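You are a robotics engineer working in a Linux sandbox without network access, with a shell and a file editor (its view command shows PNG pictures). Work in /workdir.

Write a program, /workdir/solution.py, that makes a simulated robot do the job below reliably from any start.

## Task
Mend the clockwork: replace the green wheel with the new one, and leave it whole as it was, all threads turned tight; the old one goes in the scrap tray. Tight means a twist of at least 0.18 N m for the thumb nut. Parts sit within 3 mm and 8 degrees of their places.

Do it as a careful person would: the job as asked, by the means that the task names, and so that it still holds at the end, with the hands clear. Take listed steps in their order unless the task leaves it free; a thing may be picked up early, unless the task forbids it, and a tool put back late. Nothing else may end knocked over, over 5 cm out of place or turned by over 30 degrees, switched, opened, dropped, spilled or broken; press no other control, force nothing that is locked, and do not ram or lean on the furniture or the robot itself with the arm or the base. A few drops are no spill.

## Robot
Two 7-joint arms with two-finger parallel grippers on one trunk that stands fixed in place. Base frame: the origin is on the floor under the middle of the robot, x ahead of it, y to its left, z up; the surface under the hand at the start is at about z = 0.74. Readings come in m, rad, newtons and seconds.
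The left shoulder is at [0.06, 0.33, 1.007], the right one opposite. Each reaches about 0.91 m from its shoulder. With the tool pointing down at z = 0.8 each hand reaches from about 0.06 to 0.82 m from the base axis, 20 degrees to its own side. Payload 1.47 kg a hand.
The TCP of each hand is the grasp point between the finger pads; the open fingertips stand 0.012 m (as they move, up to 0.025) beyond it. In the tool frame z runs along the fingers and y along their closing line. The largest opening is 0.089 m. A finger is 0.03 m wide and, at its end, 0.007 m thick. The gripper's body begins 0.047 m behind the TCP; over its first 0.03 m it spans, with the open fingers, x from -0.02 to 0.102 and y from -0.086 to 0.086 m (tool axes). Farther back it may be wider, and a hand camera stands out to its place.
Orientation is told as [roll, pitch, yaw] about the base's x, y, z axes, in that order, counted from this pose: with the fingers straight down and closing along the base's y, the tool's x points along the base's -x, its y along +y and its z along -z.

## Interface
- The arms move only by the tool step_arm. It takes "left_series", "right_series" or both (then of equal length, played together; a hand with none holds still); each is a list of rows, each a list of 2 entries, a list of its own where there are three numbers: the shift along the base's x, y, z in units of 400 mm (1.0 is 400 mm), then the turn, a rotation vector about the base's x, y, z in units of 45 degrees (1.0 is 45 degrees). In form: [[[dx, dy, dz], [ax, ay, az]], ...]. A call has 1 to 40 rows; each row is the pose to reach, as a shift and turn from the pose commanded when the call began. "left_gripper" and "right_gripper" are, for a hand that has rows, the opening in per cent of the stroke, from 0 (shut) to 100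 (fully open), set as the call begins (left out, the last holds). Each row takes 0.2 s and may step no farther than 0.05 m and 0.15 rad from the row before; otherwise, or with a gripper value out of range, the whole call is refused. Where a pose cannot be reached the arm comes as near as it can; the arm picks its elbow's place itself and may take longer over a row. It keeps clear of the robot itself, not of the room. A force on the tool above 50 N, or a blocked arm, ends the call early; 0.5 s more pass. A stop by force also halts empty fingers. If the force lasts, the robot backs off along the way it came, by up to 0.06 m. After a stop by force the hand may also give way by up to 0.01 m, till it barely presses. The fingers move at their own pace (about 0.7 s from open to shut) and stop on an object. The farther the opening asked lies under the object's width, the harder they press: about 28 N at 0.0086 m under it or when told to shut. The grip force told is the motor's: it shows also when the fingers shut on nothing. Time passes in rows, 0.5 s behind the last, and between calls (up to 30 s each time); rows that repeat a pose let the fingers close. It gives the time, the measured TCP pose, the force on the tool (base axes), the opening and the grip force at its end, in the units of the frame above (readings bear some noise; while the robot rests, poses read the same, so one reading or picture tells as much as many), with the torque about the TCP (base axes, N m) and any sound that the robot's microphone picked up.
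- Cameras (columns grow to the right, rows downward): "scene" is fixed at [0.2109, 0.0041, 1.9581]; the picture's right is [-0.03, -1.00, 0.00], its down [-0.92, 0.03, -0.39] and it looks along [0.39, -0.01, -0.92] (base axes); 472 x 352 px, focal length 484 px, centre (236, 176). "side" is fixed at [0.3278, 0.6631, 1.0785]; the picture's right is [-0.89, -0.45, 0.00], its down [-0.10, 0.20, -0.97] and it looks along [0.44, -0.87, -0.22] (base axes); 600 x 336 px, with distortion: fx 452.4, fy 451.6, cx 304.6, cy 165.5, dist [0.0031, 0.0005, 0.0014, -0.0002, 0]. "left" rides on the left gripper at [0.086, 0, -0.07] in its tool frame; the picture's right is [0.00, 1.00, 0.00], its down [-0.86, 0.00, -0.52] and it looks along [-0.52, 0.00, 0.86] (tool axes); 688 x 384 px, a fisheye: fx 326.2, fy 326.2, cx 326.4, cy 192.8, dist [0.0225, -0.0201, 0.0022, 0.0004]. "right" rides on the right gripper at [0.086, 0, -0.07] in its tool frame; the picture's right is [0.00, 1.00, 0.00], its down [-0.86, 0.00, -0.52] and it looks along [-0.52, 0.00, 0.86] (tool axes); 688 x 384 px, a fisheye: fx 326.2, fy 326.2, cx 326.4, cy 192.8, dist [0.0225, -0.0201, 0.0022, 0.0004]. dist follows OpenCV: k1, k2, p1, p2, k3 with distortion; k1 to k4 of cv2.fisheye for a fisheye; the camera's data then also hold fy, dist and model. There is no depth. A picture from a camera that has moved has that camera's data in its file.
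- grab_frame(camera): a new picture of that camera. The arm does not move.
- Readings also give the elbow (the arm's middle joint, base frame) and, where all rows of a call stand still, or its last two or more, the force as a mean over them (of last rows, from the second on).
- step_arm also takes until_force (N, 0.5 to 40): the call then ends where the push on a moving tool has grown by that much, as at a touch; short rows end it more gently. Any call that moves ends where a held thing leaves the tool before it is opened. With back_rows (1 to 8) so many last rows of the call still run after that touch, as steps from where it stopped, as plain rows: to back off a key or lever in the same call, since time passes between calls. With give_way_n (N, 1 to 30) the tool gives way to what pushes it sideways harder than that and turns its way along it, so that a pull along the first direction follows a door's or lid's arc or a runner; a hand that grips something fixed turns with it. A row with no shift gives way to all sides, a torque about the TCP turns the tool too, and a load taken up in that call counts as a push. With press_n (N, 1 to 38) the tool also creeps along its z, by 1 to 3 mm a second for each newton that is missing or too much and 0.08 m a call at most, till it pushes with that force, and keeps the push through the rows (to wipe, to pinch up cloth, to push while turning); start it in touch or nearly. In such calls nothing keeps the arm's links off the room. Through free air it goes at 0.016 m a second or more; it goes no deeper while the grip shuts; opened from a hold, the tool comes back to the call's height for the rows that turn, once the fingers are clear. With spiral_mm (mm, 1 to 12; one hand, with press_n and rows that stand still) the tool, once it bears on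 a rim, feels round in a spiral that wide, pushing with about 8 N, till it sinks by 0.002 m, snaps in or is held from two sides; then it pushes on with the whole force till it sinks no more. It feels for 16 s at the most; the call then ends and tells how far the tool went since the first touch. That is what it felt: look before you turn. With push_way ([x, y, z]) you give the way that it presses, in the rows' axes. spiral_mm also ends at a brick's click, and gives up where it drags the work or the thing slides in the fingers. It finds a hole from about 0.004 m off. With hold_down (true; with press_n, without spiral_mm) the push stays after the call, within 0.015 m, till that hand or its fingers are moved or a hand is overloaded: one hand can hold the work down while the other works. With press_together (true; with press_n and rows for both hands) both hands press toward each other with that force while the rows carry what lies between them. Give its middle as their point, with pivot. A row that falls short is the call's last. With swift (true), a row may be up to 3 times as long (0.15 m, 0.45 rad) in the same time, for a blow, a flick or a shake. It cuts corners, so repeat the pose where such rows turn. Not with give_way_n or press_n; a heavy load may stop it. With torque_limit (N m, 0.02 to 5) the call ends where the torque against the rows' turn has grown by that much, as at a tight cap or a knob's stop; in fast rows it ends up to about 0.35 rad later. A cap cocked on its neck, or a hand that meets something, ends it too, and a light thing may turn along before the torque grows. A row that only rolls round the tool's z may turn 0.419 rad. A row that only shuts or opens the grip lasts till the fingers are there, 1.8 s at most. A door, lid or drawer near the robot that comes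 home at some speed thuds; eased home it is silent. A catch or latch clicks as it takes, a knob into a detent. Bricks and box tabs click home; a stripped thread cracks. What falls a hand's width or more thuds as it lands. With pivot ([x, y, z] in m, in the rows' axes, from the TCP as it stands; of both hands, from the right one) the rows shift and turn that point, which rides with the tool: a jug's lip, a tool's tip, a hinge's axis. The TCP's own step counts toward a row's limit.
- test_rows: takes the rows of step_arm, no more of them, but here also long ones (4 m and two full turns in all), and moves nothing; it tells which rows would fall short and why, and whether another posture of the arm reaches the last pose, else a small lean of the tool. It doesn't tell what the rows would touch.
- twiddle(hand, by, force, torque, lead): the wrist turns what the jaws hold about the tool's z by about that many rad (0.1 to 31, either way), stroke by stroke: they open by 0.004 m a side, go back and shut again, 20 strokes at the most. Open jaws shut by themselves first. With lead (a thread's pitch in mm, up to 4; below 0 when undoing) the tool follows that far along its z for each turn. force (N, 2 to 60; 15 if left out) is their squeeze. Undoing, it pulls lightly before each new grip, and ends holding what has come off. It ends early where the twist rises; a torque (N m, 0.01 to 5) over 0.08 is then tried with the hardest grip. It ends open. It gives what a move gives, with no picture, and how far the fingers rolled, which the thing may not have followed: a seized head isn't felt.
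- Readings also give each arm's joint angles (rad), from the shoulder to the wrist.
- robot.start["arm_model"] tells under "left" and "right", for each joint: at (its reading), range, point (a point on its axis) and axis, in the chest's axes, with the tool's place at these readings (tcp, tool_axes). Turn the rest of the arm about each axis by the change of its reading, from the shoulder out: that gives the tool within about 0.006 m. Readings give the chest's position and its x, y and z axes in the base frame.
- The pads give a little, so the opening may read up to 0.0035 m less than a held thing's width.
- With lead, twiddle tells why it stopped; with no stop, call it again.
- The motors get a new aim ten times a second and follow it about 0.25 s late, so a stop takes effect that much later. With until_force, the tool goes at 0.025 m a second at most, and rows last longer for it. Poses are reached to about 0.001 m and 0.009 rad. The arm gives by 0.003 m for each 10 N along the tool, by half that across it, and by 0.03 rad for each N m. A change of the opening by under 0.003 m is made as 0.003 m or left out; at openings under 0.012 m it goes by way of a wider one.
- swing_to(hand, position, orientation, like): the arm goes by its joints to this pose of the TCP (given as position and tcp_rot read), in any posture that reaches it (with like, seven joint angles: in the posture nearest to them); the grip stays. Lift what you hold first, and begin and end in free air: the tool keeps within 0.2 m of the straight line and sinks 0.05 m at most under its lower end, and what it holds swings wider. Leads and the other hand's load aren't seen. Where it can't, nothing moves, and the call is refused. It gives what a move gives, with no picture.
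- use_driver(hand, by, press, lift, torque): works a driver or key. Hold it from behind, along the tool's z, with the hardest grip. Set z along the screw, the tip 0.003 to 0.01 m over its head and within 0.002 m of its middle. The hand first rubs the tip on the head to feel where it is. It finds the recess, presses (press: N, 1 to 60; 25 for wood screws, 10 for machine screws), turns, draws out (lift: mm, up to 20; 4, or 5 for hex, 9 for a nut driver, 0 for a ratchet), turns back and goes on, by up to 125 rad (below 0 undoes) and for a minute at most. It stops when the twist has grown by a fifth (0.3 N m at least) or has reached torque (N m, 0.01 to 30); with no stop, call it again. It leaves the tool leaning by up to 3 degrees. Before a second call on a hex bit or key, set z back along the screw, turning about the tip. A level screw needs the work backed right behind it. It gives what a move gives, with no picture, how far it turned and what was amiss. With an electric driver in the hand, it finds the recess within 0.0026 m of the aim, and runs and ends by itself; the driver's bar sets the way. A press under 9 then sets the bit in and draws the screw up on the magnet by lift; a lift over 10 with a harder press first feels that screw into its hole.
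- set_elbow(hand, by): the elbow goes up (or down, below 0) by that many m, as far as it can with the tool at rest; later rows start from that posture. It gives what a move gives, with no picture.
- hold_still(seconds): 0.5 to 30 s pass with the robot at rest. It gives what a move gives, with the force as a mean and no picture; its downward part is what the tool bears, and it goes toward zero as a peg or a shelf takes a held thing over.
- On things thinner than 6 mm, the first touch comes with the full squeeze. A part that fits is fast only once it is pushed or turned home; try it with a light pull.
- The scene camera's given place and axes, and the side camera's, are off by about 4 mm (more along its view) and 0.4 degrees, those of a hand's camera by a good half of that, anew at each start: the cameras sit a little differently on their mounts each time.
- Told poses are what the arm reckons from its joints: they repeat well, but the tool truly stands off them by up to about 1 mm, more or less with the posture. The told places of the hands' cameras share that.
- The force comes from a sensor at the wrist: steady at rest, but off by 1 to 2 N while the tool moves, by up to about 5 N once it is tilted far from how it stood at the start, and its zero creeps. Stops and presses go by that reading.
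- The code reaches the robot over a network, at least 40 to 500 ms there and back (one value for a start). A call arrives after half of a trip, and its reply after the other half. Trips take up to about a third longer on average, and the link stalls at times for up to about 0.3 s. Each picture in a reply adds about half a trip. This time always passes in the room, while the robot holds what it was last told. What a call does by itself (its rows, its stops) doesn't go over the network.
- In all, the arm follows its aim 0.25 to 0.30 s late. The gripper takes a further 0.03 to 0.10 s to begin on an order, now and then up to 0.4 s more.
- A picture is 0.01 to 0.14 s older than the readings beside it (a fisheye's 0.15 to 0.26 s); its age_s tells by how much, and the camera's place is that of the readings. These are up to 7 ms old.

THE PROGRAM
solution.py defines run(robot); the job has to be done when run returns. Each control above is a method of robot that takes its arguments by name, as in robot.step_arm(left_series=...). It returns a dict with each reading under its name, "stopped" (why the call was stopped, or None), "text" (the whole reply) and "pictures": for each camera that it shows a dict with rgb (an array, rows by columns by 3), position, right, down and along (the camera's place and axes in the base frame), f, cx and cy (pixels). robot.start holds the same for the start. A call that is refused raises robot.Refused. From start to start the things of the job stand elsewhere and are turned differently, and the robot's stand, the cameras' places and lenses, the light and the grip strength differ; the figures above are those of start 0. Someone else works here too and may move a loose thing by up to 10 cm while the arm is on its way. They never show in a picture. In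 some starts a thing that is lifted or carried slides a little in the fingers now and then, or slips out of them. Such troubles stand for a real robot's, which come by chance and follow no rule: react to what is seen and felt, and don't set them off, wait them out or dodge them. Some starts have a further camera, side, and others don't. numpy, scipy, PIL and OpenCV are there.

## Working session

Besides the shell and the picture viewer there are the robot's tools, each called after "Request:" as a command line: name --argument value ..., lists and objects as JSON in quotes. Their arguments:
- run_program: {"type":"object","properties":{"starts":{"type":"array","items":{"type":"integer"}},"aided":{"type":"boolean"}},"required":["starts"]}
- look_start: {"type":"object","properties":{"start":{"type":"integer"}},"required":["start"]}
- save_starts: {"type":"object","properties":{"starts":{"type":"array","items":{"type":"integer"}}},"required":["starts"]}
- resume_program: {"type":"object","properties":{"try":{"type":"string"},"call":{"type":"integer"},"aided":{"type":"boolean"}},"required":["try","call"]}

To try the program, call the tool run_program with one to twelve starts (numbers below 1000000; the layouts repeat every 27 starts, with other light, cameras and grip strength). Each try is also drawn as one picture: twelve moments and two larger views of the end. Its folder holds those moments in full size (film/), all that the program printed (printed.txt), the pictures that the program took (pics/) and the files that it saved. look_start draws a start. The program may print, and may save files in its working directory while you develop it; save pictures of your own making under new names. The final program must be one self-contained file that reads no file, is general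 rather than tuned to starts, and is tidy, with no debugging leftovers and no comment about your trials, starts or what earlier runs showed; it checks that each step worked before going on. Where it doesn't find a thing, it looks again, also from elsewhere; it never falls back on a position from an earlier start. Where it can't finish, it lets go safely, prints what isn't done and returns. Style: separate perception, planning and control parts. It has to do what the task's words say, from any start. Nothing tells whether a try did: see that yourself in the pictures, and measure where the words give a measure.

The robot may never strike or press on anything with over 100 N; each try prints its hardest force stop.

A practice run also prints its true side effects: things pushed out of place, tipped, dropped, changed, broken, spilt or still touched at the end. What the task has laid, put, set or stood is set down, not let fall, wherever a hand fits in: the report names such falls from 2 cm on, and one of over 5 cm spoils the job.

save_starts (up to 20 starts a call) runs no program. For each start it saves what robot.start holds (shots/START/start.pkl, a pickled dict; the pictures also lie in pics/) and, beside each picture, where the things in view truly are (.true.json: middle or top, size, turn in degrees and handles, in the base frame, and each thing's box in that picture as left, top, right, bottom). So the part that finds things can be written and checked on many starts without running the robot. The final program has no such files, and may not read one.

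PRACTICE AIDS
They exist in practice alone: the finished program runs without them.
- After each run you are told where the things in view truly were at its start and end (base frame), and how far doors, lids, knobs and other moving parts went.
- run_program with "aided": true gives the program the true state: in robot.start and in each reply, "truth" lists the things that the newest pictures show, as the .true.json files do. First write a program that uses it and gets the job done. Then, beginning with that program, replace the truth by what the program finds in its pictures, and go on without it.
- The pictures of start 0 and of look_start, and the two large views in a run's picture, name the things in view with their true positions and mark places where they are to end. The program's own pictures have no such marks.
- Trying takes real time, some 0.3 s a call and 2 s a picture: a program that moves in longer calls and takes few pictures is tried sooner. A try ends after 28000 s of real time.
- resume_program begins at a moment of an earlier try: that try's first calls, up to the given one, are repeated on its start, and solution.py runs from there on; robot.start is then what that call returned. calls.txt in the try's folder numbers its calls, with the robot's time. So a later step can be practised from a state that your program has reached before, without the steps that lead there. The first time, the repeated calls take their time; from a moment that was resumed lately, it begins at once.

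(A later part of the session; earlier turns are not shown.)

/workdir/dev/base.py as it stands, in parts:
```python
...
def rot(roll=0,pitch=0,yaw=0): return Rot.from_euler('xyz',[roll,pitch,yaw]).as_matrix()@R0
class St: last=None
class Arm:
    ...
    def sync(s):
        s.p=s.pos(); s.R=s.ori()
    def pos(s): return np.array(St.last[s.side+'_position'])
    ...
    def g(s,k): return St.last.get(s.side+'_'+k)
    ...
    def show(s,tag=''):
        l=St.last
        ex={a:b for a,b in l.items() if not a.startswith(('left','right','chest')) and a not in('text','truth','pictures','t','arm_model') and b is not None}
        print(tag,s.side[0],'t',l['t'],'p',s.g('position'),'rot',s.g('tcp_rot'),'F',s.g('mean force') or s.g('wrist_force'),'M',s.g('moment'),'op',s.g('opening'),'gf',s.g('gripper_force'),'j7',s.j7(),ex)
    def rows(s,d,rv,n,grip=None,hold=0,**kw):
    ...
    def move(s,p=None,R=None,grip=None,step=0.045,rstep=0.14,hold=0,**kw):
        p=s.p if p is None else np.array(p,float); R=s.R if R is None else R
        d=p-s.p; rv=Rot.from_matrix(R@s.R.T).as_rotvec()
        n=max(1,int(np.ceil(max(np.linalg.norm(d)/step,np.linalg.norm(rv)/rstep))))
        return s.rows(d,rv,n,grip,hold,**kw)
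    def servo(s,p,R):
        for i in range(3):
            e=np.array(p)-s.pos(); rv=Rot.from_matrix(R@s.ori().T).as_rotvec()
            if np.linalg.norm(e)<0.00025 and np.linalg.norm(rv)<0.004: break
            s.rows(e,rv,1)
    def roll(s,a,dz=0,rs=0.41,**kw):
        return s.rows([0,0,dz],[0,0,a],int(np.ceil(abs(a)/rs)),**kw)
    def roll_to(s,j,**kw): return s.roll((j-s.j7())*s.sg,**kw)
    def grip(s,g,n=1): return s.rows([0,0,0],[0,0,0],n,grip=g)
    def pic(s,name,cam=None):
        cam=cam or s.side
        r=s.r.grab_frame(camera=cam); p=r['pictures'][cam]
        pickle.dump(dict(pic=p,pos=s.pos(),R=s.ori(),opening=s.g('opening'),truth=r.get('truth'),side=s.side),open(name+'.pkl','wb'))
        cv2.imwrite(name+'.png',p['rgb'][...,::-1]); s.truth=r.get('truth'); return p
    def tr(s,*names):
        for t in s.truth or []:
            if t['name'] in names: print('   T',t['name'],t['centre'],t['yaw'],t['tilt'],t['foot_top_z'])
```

```bash
cd /workdir; cat > dev/e6.py <<'E'
ALL=('thumb nut','clock bridge','steel wheel','green wheel','new wheel','spring barrel')
def probe(L,p,R,z0,z1,tag,f=3):
    L.move([p[0],p[1],z0],R,step=0.02); L.servo([p[0],p[1],z0],R)
    L.move([L.p[0],L.p[1],z1],step=0.004,until_force=f)
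    print(tag,'z %.4f'%L.pos()[2],L.g('position'),L.g('wrist_force'),bool(St.last['stopped']))
def run(robot):
    L=Arm(robot,'left'); R=Arm(robot,'right')
    Y=rot(0,0,np.pi/2); Z=rot(0,0,0.3)
    L.move([0.556,0.083,0.84],Z,grip=35); L.pic('d0'); L.move([0.556,0.083,0.794],step=0.015); L.servo([0.556,0.083,0.794],Z); L.grip(0); L.show('new')
    L.move([0.556,0.083,0.89],step=0.02); L.pic('d1'); L.move([0.655,0.055,0.89],Y); L.move([0.655,0.055,0.872]); L.pic('d2')
    for dx in (0.0025,0.0018,0.0012):
        probe(L,(0.655+dx,0.055),Y,0.870,0.855,'new dx %g'%dx)
        L.move([L.p[0],L.p[1],0.872],step=0.01)
    probe(L,(0.655,0.055),Y,0.870,0.815,'new 0'); L.pic('d3'); L.tr('new wheel','spring barrel')
    for a in (8,16,24,32,40,48):
        L.move([L.p[0],L.p[1],0.838],step=0.01)
        probe(L,(0.655,0.055),rot(0,0,np.pi/2+np.radians(a)),0.838,0.815,'new yaw %g'%a); L.pic('d4'); L.tr('new wheel','spring barrel')
    L.grip(30); L.move([0.655,0.055,0.89],step=0.02); L.pic('d5'); L.tr('new wheel')
    # steel
    Z=rot(0,0,0.5)
    L.move([0.53,-0.011,0.89],Z); L.move([0.53,-0.011,0.796],step=0.02); L.servo([0.53,-0.011,0.796],Z); L.grip(0); L.show('steel')
    L.move([0.53,-0.011,0.89],step=0.02); L.move([0.655,0.021,0.89],Y); 
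    probe(L,(0.655,0.021),Y,0.873,0.815,'steel 0'); L.pic('d6'); L.tr('new wheel','steel wheel')
    for a in (10,20,30,40):
        L.move([L.p[0],L.p[1],0.85],step=0.01)
        probe(L,(0.655,0.021),rot(0,0,np.pi/2+np.radians(a)),0.85,0.815,'steel yaw %g'%a); L.pic('d7'); L.tr('new wheel','steel wheel')
    L.grip(30); L.move([0.655,0.021,0.89],step=0.02); L.pic('d8'); L.tr('steel wheel')
    # bridge
    L.move([0.44,0.051,0.89],Y); L.move([0.44,0.051,0.772],step=0.02); L.servo([0.44,0.051,0.772],Y); L.grip(0); L.show('bridge')
    L.move([0.44,0.051,0.90],step=0.02); L.move([0.655,0.074,0.90]); L.pic('d9'); L.tr('clock bridge')
    for dx,dy,da in ((0.002,0,0),(0.0012,0,0),(0,0.002,0),(0,0.0012,0),(0,0,0.02),(0,0,0.012),(0,0,0)):
        probe(L,(0.655+dx,0.074+dy),rot(0,0,np.pi/2+da),0.862,0.835,'bridge %g %g %g'%(dx,dy,da),4); L.pic('d10'); L.tr('clock bridge')
        if (dx,dy,da)!=(0,0,0): L.move([L.p[0],L.p[1],0.862],step=0.01)
    L.grip(30); L.move([0.655,0.074,0.89],step=0.02); L.pic('d11'); L.tr('clock bridge')
    # nut
    L.move([0.501,0.171,0.89],Z,grip=45); L.move([0.501,0.171,0.768],step=0.02); L.servo([0.501,0.171,0.768],Z); L.grip(0); L.show('nut')
    L.move([0.501,0.171,0.89],step=0.02); L.move([0.655,0.136,0.89]); L.roll_to(2.8); W=rot(0,0,L.g('tcp_rot')[2]); L.pic('d12')
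    for dx in (0.003,0.002,0.001,0):
        probe(L,(0.655+dx,0.136),W,0.858,0.84,'nut %g'%dx); L.pic('d13'); L.tr('thumb nut')
        if dx: L.move([L.p[0],L.p[1],0.858],step=0.01)
    L.rows([0,0,-0.001],[0,0,0],1,hold=2); L.show('pre')
    for k in range(9):
        r=L.roll(-5.6,dz=-0.0009,torque_limit=0.12); L.show('turned'); L.pic('d14'); L.tr('thumb nut')
        if r['stopped']: break
        if k<2: L.rows([0,0,0.002],[0,0,0],1,hold=2); L.show('pull'); L.rows([0,0,-0.002],[0,0,0],1,hold=0)
        L.grip(40); L.roll(5.6); L.grip(0)
    for k in range(4):
        L.roll(-0.05,hold=2); L.show('more'); L.pic('d15'); L.tr('thumb nut')
        if abs(L.g('moment')[2])>0.33: break
    L.grip(40); L.move(L.p+[0,0,0.05])
E
cat dev/base.py dev/e6.py > solution.py
```

```text
(no output)
```

Request:
resume_program --try "007_start0" --call 179 --aided true

```text
start 0: the program ran to its end; ended at 599 s after 280 calls; force stops 0; side effects: none; picture: runs/008_start0/film.png
truly, at the start (base frame, m): spring barrel middle [0.655, 0.093, 0.786], turned -90.0 degrees; new wheel middle [0.556, 0.083, 0.76], turned -66.0 degrees; steel wheel middle [0.655, 0.021, 0.786], turned -90.0 degrees; clock bridge middle [0.655, 0.055, 0.817], turned -90.0 degrees; thumb nut middle [0.655, 0.136, 0.82], turned -90.0 degrees; thumb nut middle [0.655, -0.026, 0.82], turned -90.0 degrees; green wheel middle [0.655, 0.055, 0.786], turned -90.0 degrees; scrap tray inside top [0.71, -0.17, 0.744], turned -90.0 degrees; wheel stand middle [0.67, 0.265, 0.756], turned -90.0 degrees; clock frame middle [0.685, 0.055, 0.782], turned -90.0 degrees; yellow plug middle [0.519, 0.472, 0.747], turned -180.0 degrees; scrap tray middle [0.71, -0.17, 0.751], turned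 -90.0 degrees; blue plug middle [0.574, 0.467, 0.747], turned -180.0 degrees; green plug middle [0.469, 0.517, 0.747], turned -180.0 degrees
truly, at the end (base frame, m): spring barrel middle [0.655, 0.093, 0.786], turned -90.0 degrees; new wheel middle [0.655, 0.055, 0.786], turned 55.0 degrees; steel wheel middle [0.655, 0.021, 0.787], turned -57.0 degrees; clock bridge middle [0.701, 0.058, 0.78], turned -104.0 degrees; thumb nut middle [0.729, 0.181, 0.747], turned -141.0 degrees; thumb nut middle [0.5, -0.08, 0.747], turned -70.0 degrees; green wheel middle [0.56, 0.201, 0.76], turned -152.0 degrees; scrap tray inside top [0.71, -0.17, 0.744], turned -90.0 degrees; clock frame middle [0.685, 0.055, 0.782], turned -90.0 degrees; wheel stand middle [0.67, 0.265, 0.756], turned -90.0 degrees; scrap tray middle [0.71, -0.17, 0.751], turned -90.0 degrees; clock leaflet middle [0.99, -0.028, 0.873], turned -93.0 degrees; blue plug middle [0.574, 0.467, 0.747], turned -180.0 degrees; yellow plug middle [0.519, 0.472, 0.747], turned -180.0 degrees; red plug middle [0.624, 0.527, 0.747], turned -180.0 degrees
1] F [-0.7, -0.1, -0.2] M [0.02, -0.1, -0.01] op 0.0 gf 23.0 j7 -2.759 {}
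   T thumb nut [0.729, 0.181, 0.747] -141.0 0 [0.74, 0.755]
   T thumb nut [0.5, -0.08, 0.747] -70.0 0 [0.74, 0.755]
turned l t 547.0 p [0.6556, 0.1352, 0.8514] rot [0.002, 0.0, 0.096] F [-0.5, -0.1, 0.0] M [0.03, -0.05, 0.0] op 0.0 gf 22.5 j7 -2.761 {}
   T thumb nut [0.729, 0.181, 0.747] -141.0 0 [0.74, 0.755]
   T thumb nut [0.5, -0.08, 0.747] -70.0 0 [0.74, 0.755]
turned l t 556.4 p [0.6554, 0.1346, 0.8506] rot [-0.002, -0.003, 0.096] F [-0.7, -0.8, -0.2] M [0.11, -0.1, 0.0] op 0.0 gf 22.2 j7 -2.756 {}
   T thumb nut [0.729, 0.181, 0.747] -141.0 0 [0.74, 0.755]
   T thumb nut [0.5, -0.08, 0.747] -70.0 0 [0.74, 0.755]
turned l t 565.9 p [0.6562, 0.1359, 0.8496] rot [-0.002, -0.004, 0.094] F [-0.5, 0.1, -0.1] M [0.01, -0.07, 0.0] op 0.0 gf 22.2 j7 -2.766 {}
   T thumb nut [0.729, 0.181, 0.747] -141.0 0 [0.74, 0.755]
   T thumb nut [0.5, -0.08, 0.747] -70.0 0 [0.74, 0.755]
turned l t 575.5 p [0.6556, 0.1352, 0.8483] rot [0.0, -0.004, 0.096] F [-0.6, -0.3, -0.2] M [0.04, -0.09, 0.01] op 0.0 gf 22.8 j7 -2.761 {}
   T thumb nut [0.729, 0.181, 0.747] -141.0 0 [0.74, 0.755]
   T thumb nut [0.5, -0.08, 0.747] -70.0 0 [0.74, 0.755]
turned l t 584.8 p [0.6556, 0.1357, 0.8476] rot [-0.001, -0.004, 0.089] F [-0.4, -0.1, 0.7] M [0.05, -0.1, 0.0] op 0.0 gf 23.0 j7 -2.766 {}
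   T thumb nut [0.729, 0.181, 0.747] -141.0 0 [0.74, 0.755]
   T thumb nut [0.5, -0.08, 0.747] -70.0 0 [0.74, 0.755]
more l t 592.2 p [0.6554, 0.1355, 0.8477] rot [-0.004, 0.0, -0.635] F [-0.5, -0.11, 0.24] M [0.02, -0.06, 0.0] op 0.0 gf 22.6 j7 2.393 {}
   T thumb nut [0.729, 0.181, 0.747] -141.0 0 [0.74, 0.755]
   T thumb nut [0.5, -0.08, 0.747] -70.0 0 [0.74, 0.755]
more l t 593.5 p [0.6554, 0.1353, 0.8477] rot [-0.002, 0.0, -0.689] F [-0.31, -0.05, -0.03] M [0.02, -0.04, 0.0] op 0.0 gf 22.6 j7 2.342 {}
   T thumb nut [0.729, 0.181, 0.747] -141.0 0 [0.74, 0.755]
   T thumb nut [0.5, -0.08, 0.747] -70.0 0 [0.74, 0.755]
more l t 594.9 p [0.6554, 0.1353, 0.8477] rot [-0.002, 0.0, -0.74] F [-0.46, 0.05, -0.03] M [0.01, -0.07, 0.0] op 0.0 gf 23.2 j7 2.286 {}
   T thumb nut [0.729, 0.181, 0.747] -141.0 0 [0.74, 0.755]
   T thumb nut [0.5, -0.08, 0.747] -70.0 0 [0.74, 0.755]
more l t 596.2 p [0.6554, 0.1354, 0.8477] rot [-0.002, 0.0, -0.787] F [-0.41, -0.01, -0.12] M [0.01, -0.07, 0.01] op 0.0 gf 22.8 j7 2.243 {}
   T thumb nut [0.729, 0.181, 0.747] -141.0 0 [0.74, 0.755]
   T thumb nut [0.5, -0.08, 0.747] -70.0 0 [0.74, 0.755]
```

```bash
cd /workdir; d=$(ls -d runs/* | tail -1); cut -c1-250 $d/printed.txt | grep -v '0.655, -0.026\|0.5, -0.08'
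```

```text
new l t 287.5 p [0.5554, 0.0833, 0.7932] rot [-0.004, -0.003, 0.3] F [-0.02, 0.33, 0.0] M [-0.03, 0.0, 0.0] op 0.0141 gf 28.0 j7 -2.546 {}
new dx 0.0025 z 0.8662 [0.6578, 0.0547, 0.8662] [0.2, 0.2, 0.2] True
new dx 0.0018 z 0.8663 [0.6576, 0.0557, 0.8663] [0.0, 0.0, 0.0] True
new dx 0.0012 z 0.8661 [0.657, 0.0553, 0.8661] [0.1, 0.2, 0.1] True
new 0 z 0.8185 [0.6551, 0.0551, 0.8185] [0.2, -0.2, 0.6] True
   T spring barrel [0.655, 0.093, 0.786] -90.0 0 [0.766, 0.807]
   T new wheel [0.655, 0.055, 0.787] 7.0 0 [0.766, 0.807]
new yaw 8 z 0.8185 [0.6549, 0.0551, 0.8185] [-0.2, -0.1, 0.7] True
   T spring barrel [0.655, 0.093, 0.786] -90.0 0 [0.766, 0.807]
   T new wheel [0.655, 0.055, 0.787] 15.0 0 [0.766, 0.807]
new yaw 16 z 0.8187 [0.6552, 0.055, 0.8187] [-0.5, -0.6, 0.6] True
   T spring barrel [0.655, 0.093, 0.786] -90.0 0 [0.766, 0.807]
   T new wheel [0.655, 0.055, 0.787] 23.0 0 [0.766, 0.807]
new yaw 24 z 0.8184 [0.6552, 0.0549, 0.8184] [-0.2, -0.2, 0.5] True
   T spring barrel [0.655, 0.093, 0.786] -90.0 0 [0.766, 0.807]
   T new wheel [0.655, 0.055, 0.787] 32.0 0 [0.766, 0.807]
new yaw 32 z 0.8182 [0.655, 0.0547, 0.8182] [-0.4, -0.2, 0.5] True
   T spring barrel [0.655, 0.093, 0.786] -90.0 0 [0.766, 0.807]
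   T new wheel [0.655, 0.055, 0.787] 39.0 0 [0.766, 0.807]
new yaw 40 z 0.8183 [0.6552, 0.0551, 0.8183] [-0.1, -0.2, 0.3] True
   T spring barrel [0.655, 0.093, 0.786] -90.0 0 [0.766, 0.807]
   T new wheel [0.655, 0.055, 0.787] 48.0 0 [0.766, 0.807]
new yaw 48 z 0.8183 [0.655, 0.0549, 0.8183] [-0.3, -0.3, 0.2] True
   T spring barrel [0.655, 0.093, 0.786] -90.0 0 [0.766, 0.807]
   T new wheel [0.655, 0.055, 0.787] 56.0 0 [0.766, 0.807]
   T new wheel [0.655, 0.055, 0.786] 56.0 0 [0.766, 0.807]
steel l t 364.4 p [0.5299, -0.0115, 0.7959] rot [-0.003, -0.002, 0.499] F [-0.38, 0.12, 0.18] M [-0.02, -0.04, 0.0] op 0.0141 gf 28.0 j7 -2.1 {}
steel 0 z 0.8215 [0.655, 0.0204, 0.8215] [-0.5, 0.2, 0.6] True
   T new wheel [0.655, 0.055, 0.786] 56.0 0 [0.766, 0.807]
   T steel wheel [0.655, 0.021, 0.787] -90.0 1 [0.766, 0.808]
steel yaw 10 z 0.8216 [0.655, 0.0206, 0.8216] [-0.2, 0.0, 0.3] True
   T new wheel [0.655, 0.055, 0.786] 56.0 0 [0.766, 0.807]
   T steel wheel [0.655, 0.021, 0.787] -80.0 0 [0.766, 0.807]
steel yaw 20 z 0.8212 [0.655, 0.0208, 0.8212] [-0.1, -0.2, 0.6] True
   T new wheel [0.655, 0.055, 0.786] 56.0 0 [0.766, 0.807]
   T steel wheel [0.655, 0.021, 0.787] -70.0 0 [0.766, 0.807]
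steel yaw 30 z 0.8426 [0.6546, 0.0209, 0.8426] [0.2, -0.8, -0.7] True
   T new wheel [0.655, 0.055, 0.786] 56.0 0 [0.766, 0.807]
   T steel wheel [0.655, 0.021, 0.808] -60.0 0 [0.787, 0.828]
steel yaw 40 z 0.8381 [0.6549, 0.021, 0.8381] [-0.3, -1.3, -1.1] True
   T new wheel [0.655, 0.055, 0.786] 56.0 0 [0.766, 0.807]
   T steel wheel [0.655, 0.021, 0.803] -50.0 1 [0.783, 0.824]
   T steel wheel [0.655, 0.021, 0.786] -54.0 0 [0.766, 0.807]
bridge l t 413.8 p [0.4402, 0.0514, 0.7727] rot [0.002, 0.001, 1.569] F [-0.4, 0.19, 0.16] M [-0.09, -0.02, 0.03] op 0.0148 gf 27.3 j7 -1.079 {}
   T clock bridge [0.655, 0.054, 0.876] -90.0 0 [0.867, 0.885]
bridge 0.002 0 0 z 0.8564 [0.6574, 0.0741, 0.8564] [-0.4, 0.1, 0.1] True
   T clock bridge [0.658, 0.054, 0.833] -90.0 0 [0.824, 0.842]
bridge 0.0012 0 0 z 0.8561 [0.6566, 0.0741, 0.8561] [-0.7, 0.0, -0.1] True
   T clock bridge [0.657, 0.054, 0.833] -90.0 0 [0.823, 0.842]
bridge 0 0.002 0 z 0.8403 [0.6549, 0.0758, 0.8403] [-0.6, 0.1, -1.8] True
   T clock bridge [0.655, 0.056, 0.817] -90.0 0 [0.808, 0.826]
bridge 0 0.0012 0 z 0.8402 [0.6554, 0.075, 0.8402] [-1.6, 0.6, 0.8] True
   T clock bridge [0.656, 0.055, 0.817] -90.0 0 [0.808, 0.826]
bridge 0 0 0.02 z 0.8551 [0.6555, 0.0749, 0.8551] [-0.3, 0.2, -1.6] True
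   T clock bridge [0.656, 0.055, 0.832] -89.0 1 [0.822, 0.843]
bridge 0 0 0.012 z 0.8555 [0.6553, 0.0743, 0.8555] [-0.6, 0.3, -1.7] True
   T clock bridge [0.655, 0.054, 0.832] -90.0 0 [0.823, 0.842]
bridge 0 0 0 z 0.8565 [0.6555, 0.0731, 0.8565] [-0.2, -0.1, -0.1] True
   T clock bridge [0.656, 0.053, 0.833] -90.0 0 [0.824, 0.842]
   T clock bridge [0.656, 0.053, 0.833] -90.0 0 [0.824, 0.842]
nut l t 470.0 p [0.5013, 0.1703, 0.7679] rot [0.002, 0.004, 0.494] F [-0.51, 0.07, 0.09] M [0.02, -0.04, 0.0] op 0.0251 gf 28.0 j7 -2.382 {}
nut 0.003 z 0.8568 [0.6587, 0.1354, 0.8568] [-0.4, 0.5, 0.1] True
   T thumb nut [0.659, 0.136, 0.837] -46.0 0 [0.829, 0.844]
nut 0.002 z 0.8567 [0.6568, 0.1365, 0.8567] [-0.5, 0.2, 0.0] True
   T thumb nut [0.657, 0.136, 0.837] -46.0 0 [0.829, 0.844]
nut 0.001 z 0.8566 [0.6567, 0.1357, 0.8566] [-0.4, 0.0, 0.1] True
   T thumb nut [0.657, 0.135, 0.837] -46.0 1 [0.829, 0.844]
nut 0 z 0.8565 [0.6558, 0.1365, 0.8565] [-0.3, 0.1, -0.2] True
   T thumb nut [0.656, 0.136, 0.837] -46.0 1 [0.829, 0.844]
pre l t 501.3 p [0.6559, 0.1365, 0.8565] rot [-0.002, 0.004, -0.588] F [-0.86, 0.18, 1.85] M [0.02, -0.07, 0.01] op 0.0251 gf 28.0 j7 2.44 {}
turned l t 505.1 p [0.6562, 0.1362, 0.8563] rot [-0.003, -0.005, 0.089] F [1.0, 0.1, 3.4] M [-0.03, -0.13, 0.02] op 0.0251 gf 27.7 j7 -2.759 {}
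   T thumb nut [0.657, 0.136, 0.836] -8.0 0 [0.829, 0.844]
pull l t 506.4 p [0.655, 0.1361, 0.8563] rot [-0.002, -0.001, 0.095] F [-0.1, 0.18, 1.09] M [0.0, -0.06, 0.01] op 0.0251 gf 28.0 j7 -2.754 {}
turned l t 516.1 p [0.6558, 0.1364, 0.8544] rot [0.0, 0.003, 0.091] F [-0.5, -0.1, 1.7] M [-0.01, -0.04, 0.0] op 0.0258 gf 28.0 j7 -2.759 {}
   T thumb nut [0.657, 0.137, 0.836] 32.0 1 [0.829, 0.844]
pull l t 517.5 p [0.6557, 0.1365, 0.8557] rot [0.0, 0.004, 0.095] F [-0.5, -0.01, -0.12] M [0.01, -0.09, 0.0] op 0.0258 gf 27.5 j7 -2.754 {}
turned l t 527.3 p [0.656, 0.1363, 0.8533] rot [-0.005, -0.002, 0.092] F [-0.1, -0.5, 2.1] M [-0.03, -0.06, 0.01] op 0.0255 gf 28.1 j7 -2.766 {}
   T thumb nut [0.657, 0.137, 0.836] 72.0 1 [0.829, 0.844]
turned l t 536.7 p [0.6549, 0.1363, 0.8523] rot [0.0, -0.004, 0.091] F [-0.7, -0.1, -0.2] M [0.02, -0.1, -0.01] op 0.0 gf 23.0 j7 -2.759 {}
   T thumb nut [0.729, 0.181, 0.747] -141.0 0 [0.74, 0.755]
turned l t 547.0 p [0.6556, 0.1352, 0.8514] rot [0.002, 0.0, 0.096] F [-0.5, -0.1, 0.0] M [0.03, -0.05, 0.0] op 0.0 gf 22.5 j7 -2.761 {}
   T thumb nut [0.729, 0.181, 0.747] -141.0 0 [0.74, 0.755]
turned l t 556.4 p [0.6554, 0.1346, 0.8506] rot [-0.002, -0.003, 0.096] F [-0.7, -0.8, -0.2] M [0.11, -0.1, 0.0] op 0.0 gf 22.2 j7 -2.756 {}
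   T thumb nut [0.729, 0.181, 0.747] -141.0 0 [0.74, 0.755]
turned l t 565.9 p [0.6562, 0.1359, 0.8496] rot [-0.002, -0.004, 0.094] F [-0.5, 0.1, -0.1] M [0.01, -0.07, 0.0] op 0.0 gf 22.2 j7 -2.766 {}
   T thumb nut [0.729, 0.181, 0.747] -141.0 0 [0.74, 0.755]
turned l t 575.5 p [0.6556, 0.1352, 0.8483] rot [0.0, -0.004, 0.096] F [-0.6, -0.3, -0.2] M [0.04, -0.09, 0.01] op 0.0 gf 22.8 j7 -2.761 {}
   T thumb nut [0.729, 0.181, 0.747] -141.0 0 [0.74, 0.755]
turned l t 584.8 p [0.6556, 0.1357, 0.8476] rot [-0.001, -0.004, 0.089] F [-0.4, -0.1, 0.7] M [0.05, -0.1, 0.0] op 0.0 gf 23.0 j7 -2.766 {}
   T thumb nut [0.729, 0.181, 0.747] -141.0 0 [0.74, 0.755]
more l t 592.2 p [0.6554, 0.1355, 0.8477] rot [-0.004, 0.0, -0.635] F [-0.5, -0.11, 0.24] M [0.02, -0.06, 0.0] op 0.0 gf 22.6 j7 2.393 {}
   T thumb nut [0.729, 0.181, 0.747] -141.0 0 [0.74, 0.755]
more l t 593.5 p [0.6554, 0.1353, 0.8477] rot [-0.002, 0.0, -0.689] F [-0.31, -0.05, -0.03] M [0.02, -0.04, 0.0] op 0.0 gf 22.6 j7 2.342 {}
   T thumb nut [0.729, 0.181, 0.747] -141.0 0 [0.74, 0.755]
more l t 594.9 p [0.6554, 0.1353, 0.8477] rot [-0.002, 0.0, -0.74] F [-0.46, 0.05, -0.03] M [0.01, -0.07, 0.0] op 0.0 gf 23.2 j7 2.286 {}
   T thumb nut [0.729, 0.181, 0.747] -141.0 0 [0.74, 0.755]
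more l t 596.2 p [0.6554, 0.1354, 0.8477] rot [-0.002, 0.0, -0.787] F [-0.41, -0.01, -0.12] M [0.01, -0.07, 0.01] op 0.0 gf 22.8 j7 2.243 {}
   T thumb nut [0.729, 0.181, 0.747] -141.0 0 [0.74, 0.755]
```

```bash
cd /workdir; cat > dev/e7.py <<'E'
def run(robot):
    L=Arm(robot,'left'); R=Arm(robot,'right')
    T={t['name']:t for t in robot.start['truth']}
    c=np.array(T['green wheel']['centre']); print('C',c)
    rng=np.random.default_rng(int(abs(L.p[0])*1e4))
    for A,O in ((L,R),(R,L)):
        sg=A.sg
        O.move([0.36,-sg*0.36,1.02],rot(0,0,-sg*0.3))
        A.move([c[0]-0.10,c[1]+sg*0.14,0.99],rot(0,0,sg*0.3),hold=1); A.pic(A.side+'_o0')
        A.move([c[0]-0.12,c[1]+sg*0.0,0.95],rot(0,0,sg*0.3),hold=1); A.pic(A.side+'_o1')
        p=np.array([c[0],c[1]+sg*0.03]); sh=np.array([0.06,sg*0.33]); d=np.linalg.norm(p-sh)
        if d>0.68: p=sh+(p-sh)*0.68/d
        A.move([*p,0.895],rot(0,0,sg*0.3),hold=1); A.pic(A.side+'_k0'); A.show()
        for k in (1,2,3):
            A.roll(sg*1.5,hold=1); A.pic(A.side+'_k%d'%k); A.show()
        A.roll(-sg*3.2)
        if sg==1:
            A.sync(); 
            base=np.array([*p,0.90]); Rr=A.R
            for rep in range(3):
                A.move(base+[0,0,0.0]+rng.normal(0,0.01,3)*[1,1,0]); A.move(base); out=[A.pos()-A.p]
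                A.move(base+[0,0,-0.02],step=0.01); out.append(A.pos()-A.p)
                A.move(base+[0,0,-0.025],step=0.005); out.append(A.pos()-A.p)
                e=(A.p-A.pos())*[1,1,0]
                A.move(base+[0,0,-0.028]+e,step=0.005); out.append(A.pos()-A.p)
                A.move(base+[0,0,-0.031]+e,step=0.005); out.append(A.pos()-A.p)
                A.rows([0,0,0],[0,0,0],3); out.append(A.pos()-A.p)
                A.move(base+[0,0,-0.039]+e,step=0.002,until_force=3); out.append(A.pos()-A.p)
                print('ERR',' | '.join(' '.join('%5.1f'%(1e3*v) for v in o) for o in out))
        A.move([*p,0.97])
    L.pic('scene_end','scene')
E
cat dev/base.py dev/e7.py > solution.py
```

```text
(no output)
```

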